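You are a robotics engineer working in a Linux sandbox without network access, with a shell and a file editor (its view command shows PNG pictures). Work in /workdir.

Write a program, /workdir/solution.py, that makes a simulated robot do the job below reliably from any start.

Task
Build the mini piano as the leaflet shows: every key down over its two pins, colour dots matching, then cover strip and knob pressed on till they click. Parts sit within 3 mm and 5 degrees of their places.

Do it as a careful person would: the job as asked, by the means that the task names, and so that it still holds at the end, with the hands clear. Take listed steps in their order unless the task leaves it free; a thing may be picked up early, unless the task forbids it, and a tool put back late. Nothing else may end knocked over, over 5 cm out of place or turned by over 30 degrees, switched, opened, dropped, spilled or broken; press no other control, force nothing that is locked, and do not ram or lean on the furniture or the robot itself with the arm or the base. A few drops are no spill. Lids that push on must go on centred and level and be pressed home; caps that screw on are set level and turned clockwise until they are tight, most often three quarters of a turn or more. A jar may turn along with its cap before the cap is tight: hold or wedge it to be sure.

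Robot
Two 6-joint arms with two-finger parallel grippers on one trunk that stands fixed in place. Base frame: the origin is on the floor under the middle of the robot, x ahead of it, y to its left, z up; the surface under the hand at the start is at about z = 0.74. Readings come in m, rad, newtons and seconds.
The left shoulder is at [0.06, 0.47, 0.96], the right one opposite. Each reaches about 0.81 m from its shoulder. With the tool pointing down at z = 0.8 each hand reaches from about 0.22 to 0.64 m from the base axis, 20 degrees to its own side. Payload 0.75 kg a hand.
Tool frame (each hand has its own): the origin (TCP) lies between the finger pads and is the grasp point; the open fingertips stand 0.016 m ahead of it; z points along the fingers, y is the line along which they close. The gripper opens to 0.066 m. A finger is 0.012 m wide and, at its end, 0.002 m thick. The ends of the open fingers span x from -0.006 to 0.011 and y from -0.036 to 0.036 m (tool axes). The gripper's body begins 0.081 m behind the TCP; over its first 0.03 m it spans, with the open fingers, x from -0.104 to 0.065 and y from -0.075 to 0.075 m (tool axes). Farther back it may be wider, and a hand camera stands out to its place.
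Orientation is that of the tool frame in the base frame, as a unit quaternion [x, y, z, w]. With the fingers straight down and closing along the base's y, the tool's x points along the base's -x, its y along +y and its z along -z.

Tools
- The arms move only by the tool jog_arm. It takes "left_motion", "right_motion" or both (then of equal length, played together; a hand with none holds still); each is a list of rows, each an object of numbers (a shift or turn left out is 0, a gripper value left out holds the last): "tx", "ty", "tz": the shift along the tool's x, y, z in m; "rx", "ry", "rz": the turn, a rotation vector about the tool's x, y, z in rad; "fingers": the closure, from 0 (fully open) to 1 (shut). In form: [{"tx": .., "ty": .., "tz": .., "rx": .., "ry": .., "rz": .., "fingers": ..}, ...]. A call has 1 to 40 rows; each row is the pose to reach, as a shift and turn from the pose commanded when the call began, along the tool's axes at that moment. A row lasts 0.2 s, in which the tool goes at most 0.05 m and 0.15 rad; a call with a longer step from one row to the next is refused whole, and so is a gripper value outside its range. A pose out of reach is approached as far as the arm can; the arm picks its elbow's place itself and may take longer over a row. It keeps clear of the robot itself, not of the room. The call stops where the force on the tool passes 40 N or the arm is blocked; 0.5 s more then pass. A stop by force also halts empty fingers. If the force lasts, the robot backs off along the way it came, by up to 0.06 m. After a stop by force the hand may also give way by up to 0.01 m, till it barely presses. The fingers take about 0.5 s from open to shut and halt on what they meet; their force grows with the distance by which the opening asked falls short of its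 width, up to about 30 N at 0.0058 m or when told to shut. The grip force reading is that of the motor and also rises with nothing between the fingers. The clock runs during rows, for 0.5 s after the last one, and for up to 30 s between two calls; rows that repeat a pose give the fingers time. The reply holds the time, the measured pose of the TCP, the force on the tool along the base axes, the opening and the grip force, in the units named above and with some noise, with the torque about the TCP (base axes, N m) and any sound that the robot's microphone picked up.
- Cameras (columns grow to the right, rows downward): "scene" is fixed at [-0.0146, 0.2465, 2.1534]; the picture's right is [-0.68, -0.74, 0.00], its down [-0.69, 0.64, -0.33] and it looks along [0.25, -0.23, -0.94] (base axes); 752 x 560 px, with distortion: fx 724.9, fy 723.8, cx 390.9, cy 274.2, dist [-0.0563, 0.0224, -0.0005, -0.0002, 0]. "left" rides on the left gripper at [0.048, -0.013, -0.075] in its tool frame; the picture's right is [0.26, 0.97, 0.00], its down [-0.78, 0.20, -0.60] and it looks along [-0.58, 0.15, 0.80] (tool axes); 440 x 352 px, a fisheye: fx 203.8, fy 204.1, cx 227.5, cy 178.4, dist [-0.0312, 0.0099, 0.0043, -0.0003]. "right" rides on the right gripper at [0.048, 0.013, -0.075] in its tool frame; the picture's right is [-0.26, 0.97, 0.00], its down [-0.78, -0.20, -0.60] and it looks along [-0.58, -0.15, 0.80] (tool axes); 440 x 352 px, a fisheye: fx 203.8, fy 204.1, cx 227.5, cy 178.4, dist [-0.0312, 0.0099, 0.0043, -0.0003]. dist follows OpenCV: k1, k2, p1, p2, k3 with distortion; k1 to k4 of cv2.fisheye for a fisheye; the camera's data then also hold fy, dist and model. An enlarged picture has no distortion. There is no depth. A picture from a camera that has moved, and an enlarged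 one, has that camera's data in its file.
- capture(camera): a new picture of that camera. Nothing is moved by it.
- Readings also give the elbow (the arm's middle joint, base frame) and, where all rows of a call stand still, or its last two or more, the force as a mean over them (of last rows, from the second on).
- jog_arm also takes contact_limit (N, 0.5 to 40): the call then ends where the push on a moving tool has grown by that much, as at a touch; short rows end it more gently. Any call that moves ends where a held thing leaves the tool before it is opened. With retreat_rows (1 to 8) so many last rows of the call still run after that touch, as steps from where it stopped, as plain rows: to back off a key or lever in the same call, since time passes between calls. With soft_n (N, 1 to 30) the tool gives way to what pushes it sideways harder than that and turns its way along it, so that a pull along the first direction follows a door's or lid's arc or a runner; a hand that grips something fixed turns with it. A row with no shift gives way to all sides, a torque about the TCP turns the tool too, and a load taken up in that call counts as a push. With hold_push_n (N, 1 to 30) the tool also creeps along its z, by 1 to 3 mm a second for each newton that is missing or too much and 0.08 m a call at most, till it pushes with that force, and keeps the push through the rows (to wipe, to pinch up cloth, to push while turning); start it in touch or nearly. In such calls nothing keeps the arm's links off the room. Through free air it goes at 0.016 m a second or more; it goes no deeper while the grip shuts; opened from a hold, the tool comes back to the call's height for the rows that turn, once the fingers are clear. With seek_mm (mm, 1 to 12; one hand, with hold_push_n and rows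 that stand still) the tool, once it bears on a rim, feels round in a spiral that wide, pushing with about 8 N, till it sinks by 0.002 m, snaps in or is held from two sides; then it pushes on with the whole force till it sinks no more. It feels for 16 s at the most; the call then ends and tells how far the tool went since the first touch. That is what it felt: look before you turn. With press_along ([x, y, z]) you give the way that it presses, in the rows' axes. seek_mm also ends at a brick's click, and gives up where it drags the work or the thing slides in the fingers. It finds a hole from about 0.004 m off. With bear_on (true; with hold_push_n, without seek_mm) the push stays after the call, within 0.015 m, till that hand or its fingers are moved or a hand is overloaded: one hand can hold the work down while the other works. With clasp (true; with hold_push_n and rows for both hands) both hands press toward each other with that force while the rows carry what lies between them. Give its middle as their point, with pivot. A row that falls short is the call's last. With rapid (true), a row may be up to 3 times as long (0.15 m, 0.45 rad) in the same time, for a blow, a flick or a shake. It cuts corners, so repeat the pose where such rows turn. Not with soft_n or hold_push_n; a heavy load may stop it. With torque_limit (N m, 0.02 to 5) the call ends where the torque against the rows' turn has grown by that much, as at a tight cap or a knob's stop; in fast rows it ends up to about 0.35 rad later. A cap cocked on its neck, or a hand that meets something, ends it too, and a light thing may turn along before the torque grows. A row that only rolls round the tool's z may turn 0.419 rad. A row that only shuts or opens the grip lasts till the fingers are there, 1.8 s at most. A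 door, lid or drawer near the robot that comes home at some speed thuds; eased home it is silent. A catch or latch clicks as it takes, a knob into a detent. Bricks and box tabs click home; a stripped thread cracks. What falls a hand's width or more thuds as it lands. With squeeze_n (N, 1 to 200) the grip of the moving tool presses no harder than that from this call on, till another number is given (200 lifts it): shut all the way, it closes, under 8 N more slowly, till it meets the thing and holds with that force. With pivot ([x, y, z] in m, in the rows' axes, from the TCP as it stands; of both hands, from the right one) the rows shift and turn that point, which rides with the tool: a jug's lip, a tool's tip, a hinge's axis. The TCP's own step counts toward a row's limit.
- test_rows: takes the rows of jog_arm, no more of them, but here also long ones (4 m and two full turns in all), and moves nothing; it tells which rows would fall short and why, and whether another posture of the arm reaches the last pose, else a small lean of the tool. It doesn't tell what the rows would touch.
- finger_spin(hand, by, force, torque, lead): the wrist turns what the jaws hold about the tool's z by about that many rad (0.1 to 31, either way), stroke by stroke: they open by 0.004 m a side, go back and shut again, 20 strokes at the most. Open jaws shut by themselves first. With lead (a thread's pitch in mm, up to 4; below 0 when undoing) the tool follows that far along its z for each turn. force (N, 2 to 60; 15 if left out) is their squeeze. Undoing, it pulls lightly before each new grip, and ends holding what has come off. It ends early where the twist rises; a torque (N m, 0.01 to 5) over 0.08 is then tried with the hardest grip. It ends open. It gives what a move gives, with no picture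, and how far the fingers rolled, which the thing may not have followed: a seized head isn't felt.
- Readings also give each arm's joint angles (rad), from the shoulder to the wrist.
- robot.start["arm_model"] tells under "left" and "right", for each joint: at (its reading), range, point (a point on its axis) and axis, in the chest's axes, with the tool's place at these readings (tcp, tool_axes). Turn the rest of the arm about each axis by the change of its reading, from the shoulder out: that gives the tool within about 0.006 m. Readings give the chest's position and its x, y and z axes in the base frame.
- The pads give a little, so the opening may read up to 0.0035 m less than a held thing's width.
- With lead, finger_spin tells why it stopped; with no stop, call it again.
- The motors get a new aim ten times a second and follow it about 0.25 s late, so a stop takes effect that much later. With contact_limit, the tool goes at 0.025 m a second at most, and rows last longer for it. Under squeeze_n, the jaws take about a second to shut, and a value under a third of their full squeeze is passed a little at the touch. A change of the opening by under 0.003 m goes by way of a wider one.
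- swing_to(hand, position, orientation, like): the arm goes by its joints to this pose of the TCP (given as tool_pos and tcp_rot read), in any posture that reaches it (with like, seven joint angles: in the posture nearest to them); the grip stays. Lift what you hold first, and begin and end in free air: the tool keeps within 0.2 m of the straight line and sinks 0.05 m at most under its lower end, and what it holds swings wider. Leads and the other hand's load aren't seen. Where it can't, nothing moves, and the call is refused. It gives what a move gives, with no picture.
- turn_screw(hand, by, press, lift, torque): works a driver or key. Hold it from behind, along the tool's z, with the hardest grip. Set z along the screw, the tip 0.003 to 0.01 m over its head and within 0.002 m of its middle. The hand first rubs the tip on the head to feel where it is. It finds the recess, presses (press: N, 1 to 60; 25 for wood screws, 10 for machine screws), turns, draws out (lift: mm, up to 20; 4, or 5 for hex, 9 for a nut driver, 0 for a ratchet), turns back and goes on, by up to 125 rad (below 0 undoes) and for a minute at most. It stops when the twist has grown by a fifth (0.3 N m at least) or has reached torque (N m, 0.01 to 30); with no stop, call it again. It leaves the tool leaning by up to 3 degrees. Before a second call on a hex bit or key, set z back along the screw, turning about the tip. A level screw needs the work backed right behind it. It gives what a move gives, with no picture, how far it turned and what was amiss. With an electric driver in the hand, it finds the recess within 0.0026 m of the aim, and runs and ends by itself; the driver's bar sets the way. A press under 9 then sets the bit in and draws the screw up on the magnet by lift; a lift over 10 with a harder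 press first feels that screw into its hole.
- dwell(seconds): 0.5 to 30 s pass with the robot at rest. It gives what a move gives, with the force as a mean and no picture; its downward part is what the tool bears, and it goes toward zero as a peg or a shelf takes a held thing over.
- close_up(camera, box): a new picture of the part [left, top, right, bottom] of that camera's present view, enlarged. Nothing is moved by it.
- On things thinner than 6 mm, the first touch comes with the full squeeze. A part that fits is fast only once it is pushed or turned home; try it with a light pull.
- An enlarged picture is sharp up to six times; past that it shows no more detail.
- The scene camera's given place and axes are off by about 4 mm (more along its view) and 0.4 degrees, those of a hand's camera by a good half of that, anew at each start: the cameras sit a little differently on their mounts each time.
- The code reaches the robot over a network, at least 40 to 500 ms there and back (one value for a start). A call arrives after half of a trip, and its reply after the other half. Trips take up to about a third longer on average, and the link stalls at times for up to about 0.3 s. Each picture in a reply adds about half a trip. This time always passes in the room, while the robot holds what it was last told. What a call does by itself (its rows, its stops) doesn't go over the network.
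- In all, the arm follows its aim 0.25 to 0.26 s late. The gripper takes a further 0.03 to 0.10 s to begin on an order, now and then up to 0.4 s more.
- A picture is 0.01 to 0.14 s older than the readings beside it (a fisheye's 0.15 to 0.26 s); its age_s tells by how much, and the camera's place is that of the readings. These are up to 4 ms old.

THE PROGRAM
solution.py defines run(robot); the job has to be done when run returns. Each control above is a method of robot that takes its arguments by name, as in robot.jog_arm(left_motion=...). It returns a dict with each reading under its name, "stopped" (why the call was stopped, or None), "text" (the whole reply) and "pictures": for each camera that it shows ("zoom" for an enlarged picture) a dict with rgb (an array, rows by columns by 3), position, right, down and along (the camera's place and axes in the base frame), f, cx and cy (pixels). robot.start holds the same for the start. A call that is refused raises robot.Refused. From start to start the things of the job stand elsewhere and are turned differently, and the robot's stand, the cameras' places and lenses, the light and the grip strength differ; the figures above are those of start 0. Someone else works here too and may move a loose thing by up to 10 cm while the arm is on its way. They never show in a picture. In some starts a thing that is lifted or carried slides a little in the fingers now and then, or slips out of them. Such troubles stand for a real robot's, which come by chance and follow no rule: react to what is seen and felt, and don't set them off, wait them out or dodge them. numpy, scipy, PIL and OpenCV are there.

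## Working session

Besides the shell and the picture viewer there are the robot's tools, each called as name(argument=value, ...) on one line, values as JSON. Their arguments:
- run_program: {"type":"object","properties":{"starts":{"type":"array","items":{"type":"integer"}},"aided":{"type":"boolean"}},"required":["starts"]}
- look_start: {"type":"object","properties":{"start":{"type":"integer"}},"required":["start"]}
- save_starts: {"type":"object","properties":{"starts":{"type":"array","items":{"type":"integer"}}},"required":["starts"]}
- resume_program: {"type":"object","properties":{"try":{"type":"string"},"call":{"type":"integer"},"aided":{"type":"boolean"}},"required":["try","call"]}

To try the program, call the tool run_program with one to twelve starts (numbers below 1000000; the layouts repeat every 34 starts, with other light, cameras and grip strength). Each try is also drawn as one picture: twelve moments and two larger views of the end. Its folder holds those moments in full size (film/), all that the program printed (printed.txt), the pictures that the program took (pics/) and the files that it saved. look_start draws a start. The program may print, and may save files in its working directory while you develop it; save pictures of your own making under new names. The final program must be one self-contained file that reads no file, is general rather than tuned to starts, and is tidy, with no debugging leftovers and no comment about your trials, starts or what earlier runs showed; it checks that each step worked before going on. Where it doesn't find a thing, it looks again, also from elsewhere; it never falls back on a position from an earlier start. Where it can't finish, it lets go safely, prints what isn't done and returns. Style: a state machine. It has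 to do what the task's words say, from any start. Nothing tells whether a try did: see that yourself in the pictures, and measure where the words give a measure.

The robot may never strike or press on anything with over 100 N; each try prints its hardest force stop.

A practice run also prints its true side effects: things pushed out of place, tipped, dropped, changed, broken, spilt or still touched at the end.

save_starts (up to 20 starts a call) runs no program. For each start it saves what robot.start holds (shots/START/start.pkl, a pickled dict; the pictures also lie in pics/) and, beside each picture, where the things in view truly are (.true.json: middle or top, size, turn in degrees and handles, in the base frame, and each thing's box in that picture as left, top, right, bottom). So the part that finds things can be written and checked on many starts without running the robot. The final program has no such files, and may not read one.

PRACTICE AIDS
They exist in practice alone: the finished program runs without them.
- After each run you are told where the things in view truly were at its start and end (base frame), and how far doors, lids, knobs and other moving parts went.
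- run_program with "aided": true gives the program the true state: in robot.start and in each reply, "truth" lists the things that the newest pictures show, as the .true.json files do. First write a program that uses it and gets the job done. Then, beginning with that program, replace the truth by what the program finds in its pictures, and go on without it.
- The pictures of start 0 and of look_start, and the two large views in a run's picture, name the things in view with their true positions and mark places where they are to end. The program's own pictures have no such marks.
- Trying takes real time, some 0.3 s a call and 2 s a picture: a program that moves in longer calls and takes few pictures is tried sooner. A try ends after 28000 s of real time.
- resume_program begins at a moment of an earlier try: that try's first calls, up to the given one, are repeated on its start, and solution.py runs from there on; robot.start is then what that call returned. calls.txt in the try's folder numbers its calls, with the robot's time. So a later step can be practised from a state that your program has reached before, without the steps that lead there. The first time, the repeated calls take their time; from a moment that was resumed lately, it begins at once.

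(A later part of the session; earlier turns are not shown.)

```bash
cd /workdir; ls; wc -l src/*.py
```

```text
build.py
dev
pics
runs
shots
solution.py
src
src_ctx3
start0
tails
tmp
  103 src/10_math.py
   41 src/20_camera.py
  197 src/30_shapes.py
  112 src/35_parts.py
  146 src/40_tracker.py
   91 src/45_finder.py
  233 src/50_arm.py
   93 src/55_bench.py
  153 src/60_planner.py
  132 src/65_survey.py
   41 src/70_moves.py
  418 src/80_builder.py
 1760 total
```

```bash
cd /workdir; cat src/80_builder.py
```

```text
# ---------------------------------------------------------------- the job

PARKING = {'left': (0.3, 0.48, 1.0), 'right': (0.3, -0.48, 1.0)}
ASIDE = (0.3, -0.2, 1.03)
SQUEEZE = 20
EMPTY_OPENING = 5 * MM
AT_REST = np.array([0.0015, 0.0015, 0.001, 0.005, 0.005, 0.012])
IN_HAND = np.array([0.0006, 0.0004, 0.0004, 0.004, 0.004, 0.005])
SLIDE = np.array([0.012, 0.001, 0.007, 0, 0.32, 0.04])
SEATED = np.array([0.0006, 0.0006, 0.0008, 0.01, 0.008, 0.006])
ASKEW = np.array([0.004, 0.004, 0.011, 0, 0.16, 0.04])
PART_SLACK = (0.003, 0.003, 0.002, 0.03, 0.03, 0.03)
MOST_HANDLINGS, MOST_TROUBLES, MOST_SURVEYS = 9, 30, 3


def squared_up(held, grip):
    """How a part will sit once the fingers have shut on it, and by how much it may be turned from that.

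    The pads centre it and turn it square, but a slanted grip may also jam as it is.
    """
    turn_to = lambda tip: np.cross((0, 1, 0), tip[:3, 1] * np.sign(tip[1, 1]))
    tip, slant = inverse(held), turn_to(grip) / 2
    middle = shift(tip[0, 3], grip[1, 3], tip[2, 3])
    return held @ shift(*tip[:3, 3]) @ pose(turn_matrix(turn_to(tip) - slant)) @ inverse(middle), np.abs(slant)


class Builder:
    """The state machine. Each state returns the next one; Trouble leads to `recover`."""

    def __init__(self, robot):
        self.robot, self.bench = robot, Bench()
        self.arms = [Arm(robot, 'right'), Arm(robot, 'left')]
        self.out = self.arms[::-1]
        self.arm = self.plan = self.part = None
        self.gripped = self.held = self.part_here = self.frame_here = self.seat = None
        self.mapped = False
        self.troubles = self.vain_surveys = 0

    def run(self):
        state = self.survey
        while state is not None:
            try:
                state = state()
            except (Trouble, self.robot.Refused) as trouble:
                print('Trouble in %s: %s' % (state.__name__, trouble))
                self.troubles += 1
                if state == self.finish:
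                    break
                state = self.recover if self.troubles < MOST_TROUBLES else self.finish
        undone = [part.name for part in self.bench.missing()]
        print('Not fitted: %s.' % ', '.join(undone) if undone else 'The piano is built.')

    # ---- helpers

    def park(self, but=None):
        for arm in [arm for arm in self.out if arm is not but]:
            travel(self.bench, arm, hand_down(PARKING[arm.side], np.pi), exact=False, opening=FULL_OPENING)
            self.out.remove(arm)

    def go(self, arm, T, **how):
        """Takes one hand out over the table, with the other parked."""
        self.park(but=arm)
        self.arm, self.out = arm, [arm]
        if self.held is None:
            travel(self.bench, arm, T, opening=FULL_OPENING, **how)
        else:
            travel(self.bench, arm, T, self.part, self.held, **how)

    def scene_survey(self):
        view = View(self.robot.capture(camera='scene')['pictures']['scene'])
        enlarge = lambda box: View(self.robot.close_up(camera='scene', box=box)['pictures']['zoom'])
        covers = [planes @ view.T for arm in self.arms for planes in arm.link_solids()]
        return Survey(self.bench, view, view.T, covers, enlarge)

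    def hand_survey(self, arm, view=None):
        return Survey(self.bench, view or arm.look(), arm.camera(), arm.finger_solids())

    def looks(self):
        """Surveys of the table from one place after another."""
        bench, right = self.bench, self.arms[0]
        self.park()
        yield self.scene_survey()
        self.go(right, hand_down(ASIDE, np.pi), exact=False)
        yield self.scene_survey()
        if bench.frame is None:
            yield self.hand_survey(right)
            return
        points = bench.frame[:3, 3] + grid([-0.15, 0.07], [-0.4, -0.2, 0, 0.2, 0.4], [0])
        points[:, 0] = np.maximum(points[:, 0], BASE_PLATE_X + 0.09)
        seen = cv2.blur(bench.seen.astype(np.float32), (80, 80))[cells(*points.T[:2])]
        for point in points[np.lexsort((points[:, 1], (seen + 0.25).round()))]:
            arm = self.arms[int(point[1] > bench.frame[1, 3] + 0.1)]
            self.calibrate(arm)
            T, cost = viewpoints(bench, arm, point, 0.28)
            if np.isfinite(cost.min()):
                self.go(arm, T[np.argmin(cost + np.abs(wrap(yaw_of(T) - yaw_of(arm.tip()))) / 4)])
                yield self.hand_survey(arm)

    def calibrate(self, arm):
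        """Finds the arm's errors from four unlike views of the frame."""
        if arm.calibrated:
            return
        bench, good, tips_found = self.bench, 0, False
        T, cost = viewpoints(bench, arm, apply(bench.frame, FRAME_MIDDLE), 0.21)
        postures = np.nan_to_num(arm.solve(T))
        cost += np.abs(postures[:, 5]) / 4
        for _ in range(6):
            best = cost.argmin()
            self.go(arm, T[best])
            view = arm.look()
            tips_found = tips_found or arm.find_fingertips(view)
            guess = inverse(arm.camera()) @ bench.frame
            fit = search(view, bench.piano(), guess, (0, 0, 0, 0.17, 0.17, 0.14), [0.02] * 3 + [0.1] * 3,
                         arm.finger_solids(), inverse(guess)[:3, 3], (8, 5, 3, 2, 2))
            if fit.share > 0.55:
                arm.calibrate(fit, bench.frame)
                good += 1
            if good == 4:
                break
            cost += 2.5 * np.exp(-(((postures - postures[best])[:, 3:] / (0.6, 0.8, 1.3)) ** 2).sum(1))
        if good < 2:
            bench.frame = None
            raise Trouble('the %s hand does not see the frame' % arm.side)
        arm.calibrated = True

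    def sight(self, view, span):
        """Fits the part at rest, within `span` of where it was last seen."""
        arm, to_camera = self.arm, inverse(self.arm.camera())
        covers = arm.finger_solids() + self.bench.empty_frame.solids_at(to_camera @ self.bench.frame)
        ranges = span * np.array([1, 1, 0.4, 0, 0, 0 if isinstance(self.part, Knob) else 7])
        return search(view, self.part.shape, to_camera @ self.part_here, ranges, AT_REST + ranges / 2, covers)

    def follow_part(self):
        fit = self.sight(self.arm.look(), 0)
        if fit.share < 0.4:
            raise Trouble('the %s is not under the hand' % self.part.name)
        self.part_here = self.arm.camera() @ fit.T

    def follow_load(self, view, play=np.zeros(6)):
        """Measures how the part sits in the fingers: as when it was gripped, unless it has plainly slid."""
        arm, shape = self.arm, self.part.shape
        if arm.opening < EMPTY_OPENING:
            raise Trouble('the %s is not in the fingers' % self.part.name)
        guess, covers, tip = inverse(arm.mount) @ self.gripped, arm.finger_solids(), inverse(self.gripped)[:3, 3]
        fit = search(view, shape, guess, play, IN_HAND + play / 2, covers, tip)
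        slid = search(view, shape, guess, SLIDE, IN_HAND + SLIDE / 2.5, covers, tip)
        if refutes(view, shape, slid, fit, covers):
            print('The %s has slid in the fingers.' % self.part.name)
            fit, self.gripped = slid, arm.mount @ slid.T
        if fit.share < 0.35:
            raise Trouble('the %s is not to be seen in the fingers' % self.part.name)
        self.held = arm.mount @ fit.T
        return fit

    def follow_frame(self, view, covers, span=0.0, without=None):
        arm = self.arm
        fit = search(view, self.bench.piano(without), inverse(arm.camera()) @ self.frame_here,
                     (span, span, span / 3, 0, 0, 4 * span), [0.002 + span / 4] * 3 + [0.01 + span] * 3,
                     arm.finger_solids() + covers)
        if fit.share > 0.45:
            self.frame_here = arm.camera() @ fit.T
        return fit

    def hole_errors(self, seat, span=0.0):
        """Where the held part's holes stand from their places, along the frame's axes."""
        view = self.arm.look()
        covers = self.part.shape.solids_at(self.follow_load(view).T)
        if all(self.follow_frame(view, covers, wide).share <= 0.45 for wide in (span, span + 0.012)):
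            return None
        return apply(inverse(self.frame_here) @ self.arm.tip() @ self.held - seat, self.part.holes)

    def let_go(self):
        arm = self.arm
        arm.set_fingers(min(FULL_OPENING, arm.opening + 6 * MM))
        self.held = None
        arm.move_joints(arm.raised(arm.q, 0.035), pace=0.008, exact=False, free=False)
        arm.move_joints(arm.raised(arm.q, 0.025), opening=FULL_OPENING)

    # ---- states

    def survey(self):
        """Looks until the frame and all loose parts are found."""
        bench = self.bench
        for look in self.looks():
            if bench.frame is not None or look.find_frame():
                if not self.mapped:
                    look.map_surroundings()
                    self.mapped = True
                look.find_parts()
                if not bench.unfound():
                    return self.choose
        bench.false_spots.clear()
        self.vain_surveys += 1
        return self.choose

    def choose(self):
        """Picks the next part, the arm and the grip."""
        bench = self.bench
        if not bench.missing():
            return self.finish
        parts = [part for part in bench.due() if part.pose is not None and part.handlings < MOST_HANDLINGS]
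        parts.sort(key=lambda part: part is not self.part)
        self.plan = next_plan(bench, self.arms, parts) if bench.frame is not None else None
        if self.plan is None:
            for part in bench.due():
                part.pose = None
            self.vain_surveys += bool(parts)
            return self.survey if self.vain_surveys < MOST_SURVEYS else self.finish
        if not self.plan.arm.calibrated:
            self.calibrate(self.plan.arm)
            return self.choose
        self.part = self.plan.part
        self.part.pose = self.plan.source
        self.part.handlings += 1
        print('%s: %s arm, %s' % (self.part.name, self.plan.arm.side, self.plan.way))
        return self.approach

    def approach(self):
        """Hovers over the part and makes sure that it is there."""
        arm, part, bench = self.plan.arm, self.part, self.bench
        self.go(arm, shift(z=HOVER) @ part.pose @ self.plan.grip)
        self.part_here, view = part.pose, arm.look()
        fit = self.sight(view, 0.016)
        if fit.share < 0.55:
            spot, part.pose = apply(part.pose, part.middle), None
            self.hand_survey(arm, view).find_parts()
            if part.pose is not None:
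                return self.choose
            bench.false_spots.append(spot)
            return self.survey
        off = twist_between(part.pose @ shift(*part.middle), arm.camera() @ fit.T @ shift(*part.middle))
        if np.hypot(*off[:2]) > 0.012 or abs(off[5]) > 0.1:
            part.pose = level(arm.camera() @ fit.T)
            return self.choose
        arm.calibrate(fit, part.pose, PART_SLACK)
        self.part_here = arm.camera() @ fit.T
        return self.drag if self.plan.way == 'drag' else self.grasp

    def grasp(self):
        """Comes down on the part, grips it and lifts it."""
        arm, part, plan = self.arm, self.part, self.plan
        arm.move(shift(z=part.height - plan.grip[2, 3] + 0.012) @ self.part_here @ plan.grip, opening=plan.opening)
        self.follow_part()
        for _ in range(3):
            arm.move(self.part_here @ plan.grip, pace=0.006, free=False)
            self.follow_part()
            off = (inverse(self.part_here) @ arm.tip() - plan.grip)[:3, 3]
            if np.all(np.abs(off) < (3 * MM, 2.5 * MM, 1.3 * MM)):
                break
        if off[2] > 3.5 * MM:
            raise Trouble('the fingers do not get down round the %s' % part.name)
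        held = inverse(arm.tip()) @ self.part_here
        arm.set_fingers(0, squeeze_n=SQUEEZE)
        if arm.opening < EMPTY_OPENING:
            raise Trouble('the fingers missed the %s' % part.name)
        self.held, slant = squared_up(held, plan.grip)
        self.gripped = self.held
        outward = BASE_PLATE_X + 0.015 - apply(part.pose, part.corners)[:, 0].min()
        if outward > 0:
            arm.move(shift(z=6 * MM) @ arm.tip(), pace=0.006, exact=False, free=False)
            arm.move(shift(x=outward) @ arm.tip(), pace=0.008, free=False)
        arm.move_joints(arm.raised(arm.q, HOVER), pace=0.012)
        self.bench.bare |= grown(footprint(apply(part.pose, part.corners)), 0.015) * (self.bench.fixed == 0) > 0
        self.follow_load(arm.look(), np.r_[np.array([1, 1.5, 1]) * MM + 0.006 * slant.sum(), slant])
        self.gripped = self.held
        return self.line_up if plan.way == 'seat' else self.set_down

    def drag(self):
        """Slides the part along the table under the fingertips."""
        arm, part, plan = self.arm, self.part, self.plan
        start = self.part_here @ plan.grip
        arm.move(shift(z=0.012) @ start)
        self.follow_part()
        start, end = self.part_here @ plan.grip, plan.goal @ inverse(part.pose) @ self.part_here @ plan.grip
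        arm.move(shift(z=-5 * MM) @ start, pace=0.004, free=False)
        steps = int(np.linalg.norm(end[:3, 3] - start[:3, 3]) / 0.04) + 1
        for step in range(1, steps + 1):
            arm.move(shift(z=-5 * MM) @ nudge(start, twist_between(start, end) * step / steps), pace=0.005, free=False)
        arm.move_joints(arm.raised(arm.q, HOVER), pace=0.012)
        part.pose = plan.goal
        return self.check_spot

    def can_reach(self, goal):
        T = goal @ inverse(self.held)
        return np.all(self.arm.allows(self.arm.solve(np.array([T, shift(z=HOVER) @ T])), 0.3))

    def set_down(self):
        """Puts the held part on a free spot of the table."""
        arm, part, bench = self.arm, self.part, self.bench
        grips = np.array([(inverse(self.held), arm.opening + 8 * MM, 0)], GRIP)
        goal = self.plan.goal
        if self.plan.way != 'relay' or np.isinf(grip_costs(arm, part, goal, grips, bench.heights(part))[0][0]):
            plan = cheapest(Relay(bench, self.arms, part).plans(arm, grips, arm.tip()[None], 0))
            goal = plan.goal if plan else level(part.pose)
        self.go(arm, shift(z=HOVER) @ goal @ inverse(self.held))
        self.follow_load(arm.look())
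        arm.move(shift(z=0.012) @ goal @ inverse(self.held), pace=0.015)
        arm.move(shift(z=-2 * MM) @ goal @ inverse(self.held), pace=0.005, free=False)
        part.pose = level(arm.tip() @ self.held)
        self.let_go()
        return self.check_spot

    def check_spot(self):
        """Notes where a part has come to lie."""
        self.part_here = self.part.pose
        fit = self.sight(self.arm.look(), 0.012)
        self.part.pose = level(self.arm.camera() @ fit.T) if fit.share > 0.55 else None
        return self.survey if self.part.pose is None else self.choose

    def line_up(self):
        """Brings the held part over its seat, and finds the frame there."""
        arm, part, bench = self.arm, self.part, self.bench
        seats = [turn for turn in part.seat @ part.turns if self.can_reach(bench.frame @ turn)]
        if not seats:
            return self.set_down
        self.seat = min(seats, key=lambda seat: abs(wrap(yaw_of(bench.frame @ seat) - yaw_of(self.plan.goal))))
        self.frame_here = bench.frame
        self.go(arm, shift(z=HOVER) @ bench.frame @ self.seat @ inverse(self.held))
        if self.hole_errors(self.seat, 0.008) is None:
            return self.find_frame_again
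        off = twist_between(bench.frame @ shift(*FRAME_MIDDLE), self.frame_here @ shift(*FRAME_MIDDLE))
        if np.hypot(*off[:2]) > 8 * MM or abs(off[5]) > 0.04:
            bench.frame = level(self.frame_here)
        return self.lower

    def find_frame_again(self):
        """Draws the load back and looks for the frame from above."""
        arm = self.arm
        self.troubles += 1
        arm.move_joints(arm.raised(arm.q, 0.04), exact=False)
        for aside in (0.3, 0.3):
            arm.move_joints(arm.q + (aside * np.sign(arm.shoulder[1, 3]), 0, 0, 0, 0, 0), exact=False)
            if self.scene_survey().find_frame():
                return self.line_up if self.troubles < MOST_TROUBLES else self.set_down
        return self.set_down

    def lower(self):
        """Lowers the part over its pins, lining it up at each stage."""
        arm, part = self.arm, self.part
        for attempt in range(3):
            for stage, height in enumerate(part.stages):
                fingertips = apply(inverse(self.held), rectangle(-0.005, 0.005, -part.width / 2, part.width / 2, 0))
                height = max(height, part.guard + 1 * MM - fingertips[:, 2].min())
                for _ in range(4 if stage == 0 else 2):
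                    arm.trim(self.frame_here @ shift(z=height) @ self.seat @ inverse(self.held),
                             apply(self.held, part.holes), pace=0.005 if stage else 0.012, free=stage == 0)
                    errors = self.hole_errors(self.seat)
                    if errors is None:
                        raise Trouble('the frame is not to be seen under the %s' % part.name)
                    aside, stuck = np.abs(errors[:, :2]).max(), errors[:, 2].max() - height > 4 * MM
                    if aside < (1.2 if stage else 0.8) * MM or stage and (stuck or stage == len(part.stages) - 1):
                        break
                if aside > 2.2 * MM or stage and stuck:
                    break
            else:
                return self.press if part.clicks else self.release
        raise Trouble('the %s does not go over its pins' % part.name)

    def press(self):
        """Presses the part on, a little more each time, till it clicks."""
        arm, part = self.arm, self.part
        T = self.frame_here @ self.seat @ inverse(self.held)
        arm.clicked = False
        for depth in (1, 3, 5, 7, 9, 12):
            arm.move(shift(z=-depth * MM) @ T, pace=0.004, free=False)
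            if arm.clicked:
                arm.move(T, pace=0.004, free=False)
                return self.release
        raise Trouble('the %s does not click' % part.name)

    def release(self):
        self.let_go()
        return self.check_seat

    def check_seat(self):
        """Sees whether the part is down on its seat."""
        arm, part, bench = self.arm, self.part, self.bench
        view = arm.look()
        frame = self.follow_frame(view, part.shape.solids_at(inverse(arm.camera()) @ self.frame_here @ self.seat), 0.004)
        covers = arm.finger_solids() + bench.piano().solids_at(frame.T)
        fit = search(view, part.shape, frame.T @ self.seat, np.zeros(6), SEATED, covers)
        askew = search(view, part.shape, frame.T @ self.seat @ shift(z=0.009), ASKEW, SEATED + ASKEW / 1.5, covers)
        if refutes(view, part.shape, askew, fit, covers):
            fit = askew
        errors = apply(inverse(frame.T) @ fit.T - self.seat, part.holes)
        if fit.share > 0.4 and np.abs(errors).max() < 3 * MM:
            part.placed, self.vain_surveys = True, 0
            return self.choose
        print('The %s is not down on its seat.' % part.name)
        part.pose = bench.frame @ inverse(frame.T) @ fit.T if fit.share > 0.4 else None
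        return self.survey if part.pose is None else self.choose

    def recover(self):
        """Rises clear, then puts down what is still held, or takes stock anew."""
        arm = self.arm
        if arm is None or arm not in self.out:
            return self.survey
        if self.held is not None and arm.opening > EMPTY_OPENING:
            arm.move_joints(arm.raised(arm.q, np.clip(TABLE_Z + 0.12 - arm.tip()[2, 3], 0.01, 0.06)), pace=0.01, free=False)
            self.part.distrust(self.plan.grip)
            return self.set_down
        self.let_go()
        if self.part is not None and not self.part.placed:
            self.part.pose = None
        return self.survey

    def finish(self):
        """Lets go of anything still held, on the table, and takes the hands clear."""
        if self.held is not None:
            goal = level(self.part.pose) @ inverse(self.held)
            self.go(self.arm, shift(z=HOVER) @ goal)
            self.arm.move(goal, pace=0.006, free=False)
            self.let_go()
        self.park()


def run(robot):
    Builder(robot).run()
```

```bash
cd /workdir; cat src/10_math.py src/20_camera.py src/30_shapes.py
```

```text
"""Builds the mini piano: black keys, white keys, cover strip, knob.

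The scene camera finds the parts. The hand cameras measure them, and the frame,
by fitting outline models. Lengths are in metres and angles in radians.
"""
from itertools import islice

import cv2
import numpy as np
from scipy.spatial import ConvexHull
from scipy.spatial.transform import Rotation

MM = 0.001
TABLE_Z = 0.74
UP = np.array([0.0, 0.0, 1.0])


# ---------------------------------------------------------------- poses

def unit(v):
    return v / (np.linalg.norm(v, axis=-1, keepdims=True) + 1e-12)


def wrap(angle):
    return (angle + np.pi) % (2 * np.pi) - np.pi


def grid(*axes):
    return np.stack(np.meshgrid(*axes, indexing='ij'), -1).reshape(-1, len(axes))


def turn_matrix(vector):
    return cv2.Rodrigues(np.array(vector, float))[0]


def turn_vector(matrix):
    skew = (matrix - matrix.T)[[2, 0, 1], [1, 2, 0]] / 2
    if np.trace(matrix) > 2.9999:
        return skew
    return cv2.Rodrigues(np.ascontiguousarray(matrix))[0].ravel()


def about(axis, angle):
    """Rotation matrices about a coordinate axis, for one angle or many."""
    angle = np.asarray(angle, float)
    i, j = (axis + 1) % 3, (axis + 2) % 3
    R = np.zeros(angle.shape + (3, 3))
    R[..., axis, axis] = 1
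    R[..., i, i] = R[..., j, j] = np.cos(angle)
    R[..., j, i] = np.sin(angle)
    R[..., i, j] = -R[..., j, i]
    return R


def pose(R, position=(0, 0, 0)):
    T = np.zeros(np.broadcast_shapes(np.shape(R)[:-2], np.shape(position)[:-1]) + (4, 4))
    T[..., :3, :3], T[..., :3, 3], T[..., 3, 3] = R, position, 1
    return T


def shift(x=0.0, y=0.0, z=0.0):
    return pose(np.eye(3), (x, y, z))


def upright(x, y, yaw, z=TABLE_Z):
    return pose(about(2, yaw), np.stack(np.broadcast_arrays(x, y, z), -1))


def hand_down(position, yaw, lean=0.0):
    """Fingers down with the camera toward `yaw`; `lean` swings the tips that way."""
    return pose(about(2, yaw) @ about(1, -lean) @ about(0, np.pi), position)


def inverse(T):
    R = np.swapaxes(T[..., :3, :3], -1, -2)
    return pose(R, -(R @ T[..., :3, 3:])[..., 0])


def apply(T, points):
    return np.asarray(points, float) @ np.swapaxes(T[..., :3, :3], -1, -2) + (
        T[:3, 3] if T.ndim == 2 else T[..., None, :3, 3])


def nudge(T, twist):
    return T @ pose(turn_matrix(twist[3:]), twist[:3])


def twist_between(A, B):
    """Shift and turn from A to B, along A's axes."""
    D = inverse(A) @ B
    return np.r_[D[:3, 3], turn_vector(D[:3, :3])]


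def yaw_of(T):
    return np.arctan2(T[..., 1, 0], T[..., 0, 0])


def tilt_of(T):
    return np.arccos(np.clip(T[2, 2], -1, 1))


class Trouble(Exception):
    """A step did not work out."""
# ---------------------------------------------------------------- pictures

class View:
    """A picture with its lens; `T` is the camera's pose as the robot gives it."""

    def __init__(self, picture):
        self.rgb = np.asarray(picture['rgb'])
        self.size = np.array(self.rgb.shape[1::-1])
        self.f = np.array([picture['f'], picture.get('fy', picture['f'])])
        self.centre = np.array([picture['cx'], picture['cy']]) - 0.5
        self.lens, self.dist = picture.get('model'), picture.get('dist')
        U, _, V = np.linalg.svd(np.c_[picture['right'], picture['down'], picture['along']])
        self.T = pose(U @ V, picture['position'])
        self.smooth = cv2.GaussianBlur(self.rgb.astype(np.float32), (0, 0), 0.7)
        blurred = cv2.GaussianBlur(self.smooth, (0, 0), 1.3)
        self.evened = blurred / (blurred.max(2, keepdims=True) / 2 + 40)

    def pixels(self, points):
        """Where points, given in the camera's axes, lie in the picture."""
        xy, z, k = points[..., :2], points[..., 2:], self.dist
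        if self.lens == 'fisheye':
            r = np.linalg.norm(xy, axis=-1, keepdims=True) + 1e-12
            angle = np.arctan2(r, z)
            return self.centre + self.f * xy / r * angle * np.polyval([*k[3::-1], 1], angle ** 2)
        xy = xy / np.maximum(z, 1e-4)
        if self.dist is not None:
            r2 = (xy ** 2).sum(-1, keepdims=True)
            p = np.array([k[3], k[2]])
            xy = xy * (np.polyval([k[4], k[1], k[0], 1], r2) + 2 * (xy @ p)[..., None]) + p * r2
        return self.centre + self.f * xy

    def shows(self, uv, margin=3):
        inside = np.all((uv > margin) & (uv < self.size - 1 - margin), -1)
        if self.lens == 'fisheye':
            inside &= np.linalg.norm(uv - self.centre, axis=-1) < 1.06 * self.f[0] - margin
        return inside


def sample(image, uv):
    uv = uv.astype(np.float32)
    return cv2.remap(image, uv[..., 0], uv[..., 1], cv2.INTER_LINEAR, borderMode=cv2.BORDER_REPLICATE)
# ---------------------------------------------------------------- outline models

EDGE = np.dtype([('point', float, 3), ('along', float, 3), ('face', float, 3), ('beyond', float, 3),
                 ('colour', float, 3), ('radius', float), ('least', float), ('noise', float),
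                 ('trust', float)])
BRIGHT = np.ones(3) / 3
RED = np.array([1.0, -0.7, -0.3])
FELT = np.array([-1.6, 2.0, -0.4])
STEEL = np.array([1.0, -0.2, 0.3])
ANY = np.zeros(3)


class Shape:
    """Edge points and convex solids of a thing. Its methods take millimetres.

    An edge runs anticlockwise round its face. It is used where that face looks at the camera,
    by a cosine of `least`, and the face beyond it does not. `colour` weighs the change of red,
    green and blue from outside to inside (ANY takes every change); `radius` rounds the edge.
    `noise` is the error, in pixels, to be expected where an edge is found.
    """

    def __init__(self, noise=0.6):
        self.edges, self.solids, self.noise = np.zeros(0, EDGE), [], noise

    def add(self, points, along, colour, face=0, beyond=0, radius=0, least=0.25):
        new = np.zeros(len(points), EDGE)
        values = points * MM, along, face, beyond, colour, radius * MM, least, self.noise, 1
        for name, value in zip(EDGE.names, values):
            new[name] = value
        self.edges = np.concatenate([self.edges, new])

    def line(self, a, b, colour, step=5, **kind):
        a, b = np.array(a, float), np.array(b, float)
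        count = max(2, round(np.linalg.norm(b - a) / step))
        self.add(a + (b - a) * (np.arange(count)[:, None] + 0.5) / count, unit(b - a), colour, **kind)

    def top(self, corners, colour, step):
        for a, b in zip(corners, np.roll(corners, -1, 0)):
            if np.linalg.norm(b - a) > 3:
                self.line(a, b, colour, step, face=UP)

    def ring(self, centre, radius, colour, count):
        R = about(2, np.arange(count) * 2 * np.pi / count)
        self.add(centre + radius * R[..., 0], R[..., 1], colour, face=UP)

    def rod(self, x, y, low, high, radius, colour, step=3):
        self.line((x, y, low), (x, y, high), colour, step, radius=radius)
        self.line((x, y, high), (x, y, low), colour, step, radius=radius)

    def solid(self, corners):
        self.solids.append(np.unique(ConvexHull(np.array(corners) * MM).equations.round(7), axis=0))

    def block(self, low, high, colour, step=5, floor=True, **kind):
        """The silhouette and solid between two level outlines."""
        faces = [high] + [[low[i - 1], low[i], high[i], high[i - 1]] for i in range(len(low))]
        normals = {}
        for face in faces + [low[::-1]] * floor:
            normal = unit(np.cross(face, np.roll(face, -1, 0)).sum(0).astype(float))
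            normals.update({(face[i - 1], face[i]): normal for i in range(len(face))})
        for (a, b), normal in normals.items():
            if (b, a) in normals:
                self.line(a, b, colour, step, face=normal, beyond=normals[b, a], **kind)
        self.solid(low + high)

    def join(self, other, T, trust=1.0):
        """A new shape: this one, and another at pose T."""
        edges = other.edges.copy()
        edges['point'] = apply(T, edges['point'])
        for name in ('along', 'face', 'beyond'):
            edges[name] = edges[name] @ T[:3, :3].T
        edges['trust'] *= trust
        both = Shape()
        both.edges = np.concatenate([self.edges, edges])
        both.solids = self.solids + other.solids_at(T)
        return both

    def solids_at(self, T):
        back = inverse(T)
        return [planes @ back for planes in self.solids]


def rectangle(x0, x1, y0, y1, z):
    return [(x0, y0, z), (x1, y0, z), (x1, y1, z), (x0, y1, z)]


def box(x0, x1, y0, y1, z0, z1):
    return rectangle(x0, x1, y0, y1, z0), rectangle(x0, x1, y0, y1, z1)


# The frame's axes: x from the key fronts to the rear pins (x = 0), y toward the knob, z from the table.
DOTS = {'red': (180, 55, 50), 'orange': (225, 128, 52), 'yellow': (225, 190, 48), 'green': (68, 140, 68),
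        'teal': (58, 152, 152), 'blue': (58, 75, 155), 'purple': (130, 65, 148), 'pink': (210, 112, 138)}
KEY_WHITE = np.array([232, 226, 212])
HUES = unit(np.array([np.subtract(rgb, np.mean(rgb)) for rgb in DOTS.values()]))
HEAD_Y = 82.25 - 23.5 * np.arange(8)
SLOT_WIDTH = np.array([70.5 / 5] * 5 + [94 / 7] * 7 + [23.5])
SLOT_Y = 94 - np.cumsum(SLOT_WIDTH) + SLOT_WIDTH / 2
WHITE_SLOTS, BLACK_SLOTS = [0, 2, 4, 5, 7, 9, 11, 12], [1, 3, 6, 8, 10]
RAIL_Z, CHEEK_Z, KEY_HEIGHT, KEY_GAP = 19.6, 46.0, 16.0, 1.2
STUDS, SHAFT = [(4, 104), (4, -104)], (-89, 119)
COVER_LIP = 9.0


def frame_shape():
    shape = Shape()
    for y, hue in zip(HEAD_Y, HUES):
        for side in (1, -1):
            x, edge = -130.8 + side * 4.5, y + side * 8
            shape.line((x, y - side * 5.5, 25.3), (x, y + side * 5.5, 25.3), hue, 3, face=UP)
            shape.line((-130.8 + side * 2.5, edge, 25.3), (-130.8 - side * 2.5, edge, 25.3), hue, 2, face=UP)
    for x in (0, -65, -103):
        for side in (1, -1):
            shape.line((x + side * 8.9, -side * 90, RAIL_Z), (x + side * 8.9, side * 90, RAIL_Z),
                       FELT, 9, face=UP, beyond=(side, 0, 0))
    for y0, y1 in ((95.8, 141.9), (-111.8, -95.8)):
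        shape.block(*box(-134.2, 21.2, y0 + 2.7, y1 - 2.7, 15, CHEEK_Z - 2.7), RED, 6, False, radius=2.7)
        shape.solid(sum(box(-136.4, 23.4, y0 + 0.5, y1 - 0.5, 0, CHEEK_Z - 0.5), []))
    for x, side in ((24, 1), (15.1, -1)):
        shape.line((x, -side * 92, 35.5), (x, side * 92, 35.5), RED, 8, face=UP, beyond=(side, 0, 0))
    shape.solid(sum(box(15.1, 24, -96, 96, 0, 35.5), []))
    shape.solid(sum(box(-135.8, -125.8, -96, 96, 0, 25.1), []))
    for y in SLOT_Y:
        shape.rod(0, y, RAIL_Z + 2, RAIL_Z + 12, 1.93, STEEL)
    for x, y in [(-65, y) for y in SLOT_Y[BLACK_SLOTS]] + [(-103, y) for y in HEAD_Y]:
        shape.rod(x, y, RAIL_Z + 1, RAIL_Z + 4, 1.93, STEEL)
    for x, y in STUDS + [SHAFT]:
        shape.rod(x, y, CHEEK_Z + 1, CHEEK_Z + 6, 2.95, -RED, 1.7)
    return shape


def head_offset(index):
    return HEAD_Y[index] - SLOT_Y[WHITE_SLOTS[index]]


def white_shape(index):
    """A white key; its origin lies under the rear hole."""
    shape, middle = Shape(0.9), head_offset(index)
    tail, head = (SLOT_WIDTH[WHITE_SLOTS[index]] - KEY_GAP) / 2, (23.5 - KEY_GAP) / 2
    corners = np.array([(-123, middle - head), (-83.1, middle - head), (-83.1, -tail), (12, -tail),
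                        (12, tail), (-83.1, tail), (-83.1, middle + head), (-123, middle + head)])
    shape.top(np.c_[corners, [KEY_HEIGHT] * 8], BRIGHT, 4)
    shape.ring((-109, middle, KEY_HEIGHT), 8, HUES[index] - BRIGHT / 2, 20)
    shape.ring((0, 0, KEY_HEIGHT), 2.55, -BRIGHT, 8)
    shape.solid(sum(box(-123, -83.1, middle - head, middle + head, 0, KEY_HEIGHT), []))
    shape.solid(sum(box(-83.1, 12, -tail, tail, 0, KEY_HEIGHT), []))
    return shape


def black_shape():
    """A black key; its origin lies under the rear hole. Its gloss may be darker or brighter than the ground."""
    shape, cap = Shape(1.8), rectangle(-77, -20.4, -4.95, 4.95, 27)
    shape.block(*box(-82, 12, -6, 6, 0, KEY_HEIGHT), ANY, 3, least=0.03)
    shape.block(rectangle(-82, -20.4, -6, 6, KEY_HEIGHT), cap, ANY, 3, False, least=0.03)
    shape.top(cap, ANY, 4)
    shape.top(rectangle(-30, 12, -6, 6, KEY_HEIGHT), ANY, 3)
    shape.ring((0, 0, KEY_HEIGHT), 2.7, -BRIGHT, 12)
    return shape


def cover_shape():
    shape = Shape(1.2)
    shape.top(rectangle(-112, 112, -21, 21, 18), ANY, 3.5)
    for side in (1, -1):
        shape.line((-90 * side, 21 * side, 0), (90 * side, 21 * side, 0), RED, 8, face=(0, side, 0))
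        shape.ring((104 * side, 0, 18), 3.3, -BRIGHT, 14)
    shape.solid(sum(box(-112, 112, -21, 21, COVER_LIP, 18), []))
    shape.solid(sum(box(-94, 94, -21, 21, 0, COVER_LIP), []))
    return shape


def knob_shape():
    shape = Shape(1.0)
    shape.ring((0, 0, 18), 7.9, BRIGHT, 32)
    shape.rod(0, 0, 2, 14, 10.8, -BRIGHT, 1.5)
    shape.solid([(10.3 * np.cos(a), 10.3 * np.sin(a), z) for a in np.arange(8) * np.pi / 4 for z in (0, 17)])
    return shape


def fingertip_shape(opening):
    """The fingertips' silhouettes, as the hand's own camera sees them."""
    shape, half = Shape(), opening / 2 / MM
    for side in (1, -1):
        for ends in (((-12, half + 1.9, -20), (-5.2, half, 0)), ((-5.2, half, 0), (5.2, half, 0)),
                     ((5.2, half + 0.8, 0), (9.2, half + 10.2, -20))):
            shape.line(*(np.array(ends) * (1, side, 1))[::-side], -BRIGHT, 1.2)
    return shape


def finger_shape(opening):
    """Solids that hold the fingers."""
    shape, half = Shape(), opening / 2 / MM
    for side in (1, -1):
        for sections in (((-5.7, 5.7, -0.2, 1.8, 0.3), (-19, 14, 2, 20, -38)),
                         ((-18, 13, 2, 20, -36), (-24, 22, 4.5, 28, -49), (-38, 25, 7, 40, -68),
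                          (-38, 25, 9, 60, -90))):
            shape.solid([(x, side * (half + y), z) for section in sections for x, y, z in rectangle(*section)])
    return shape
```

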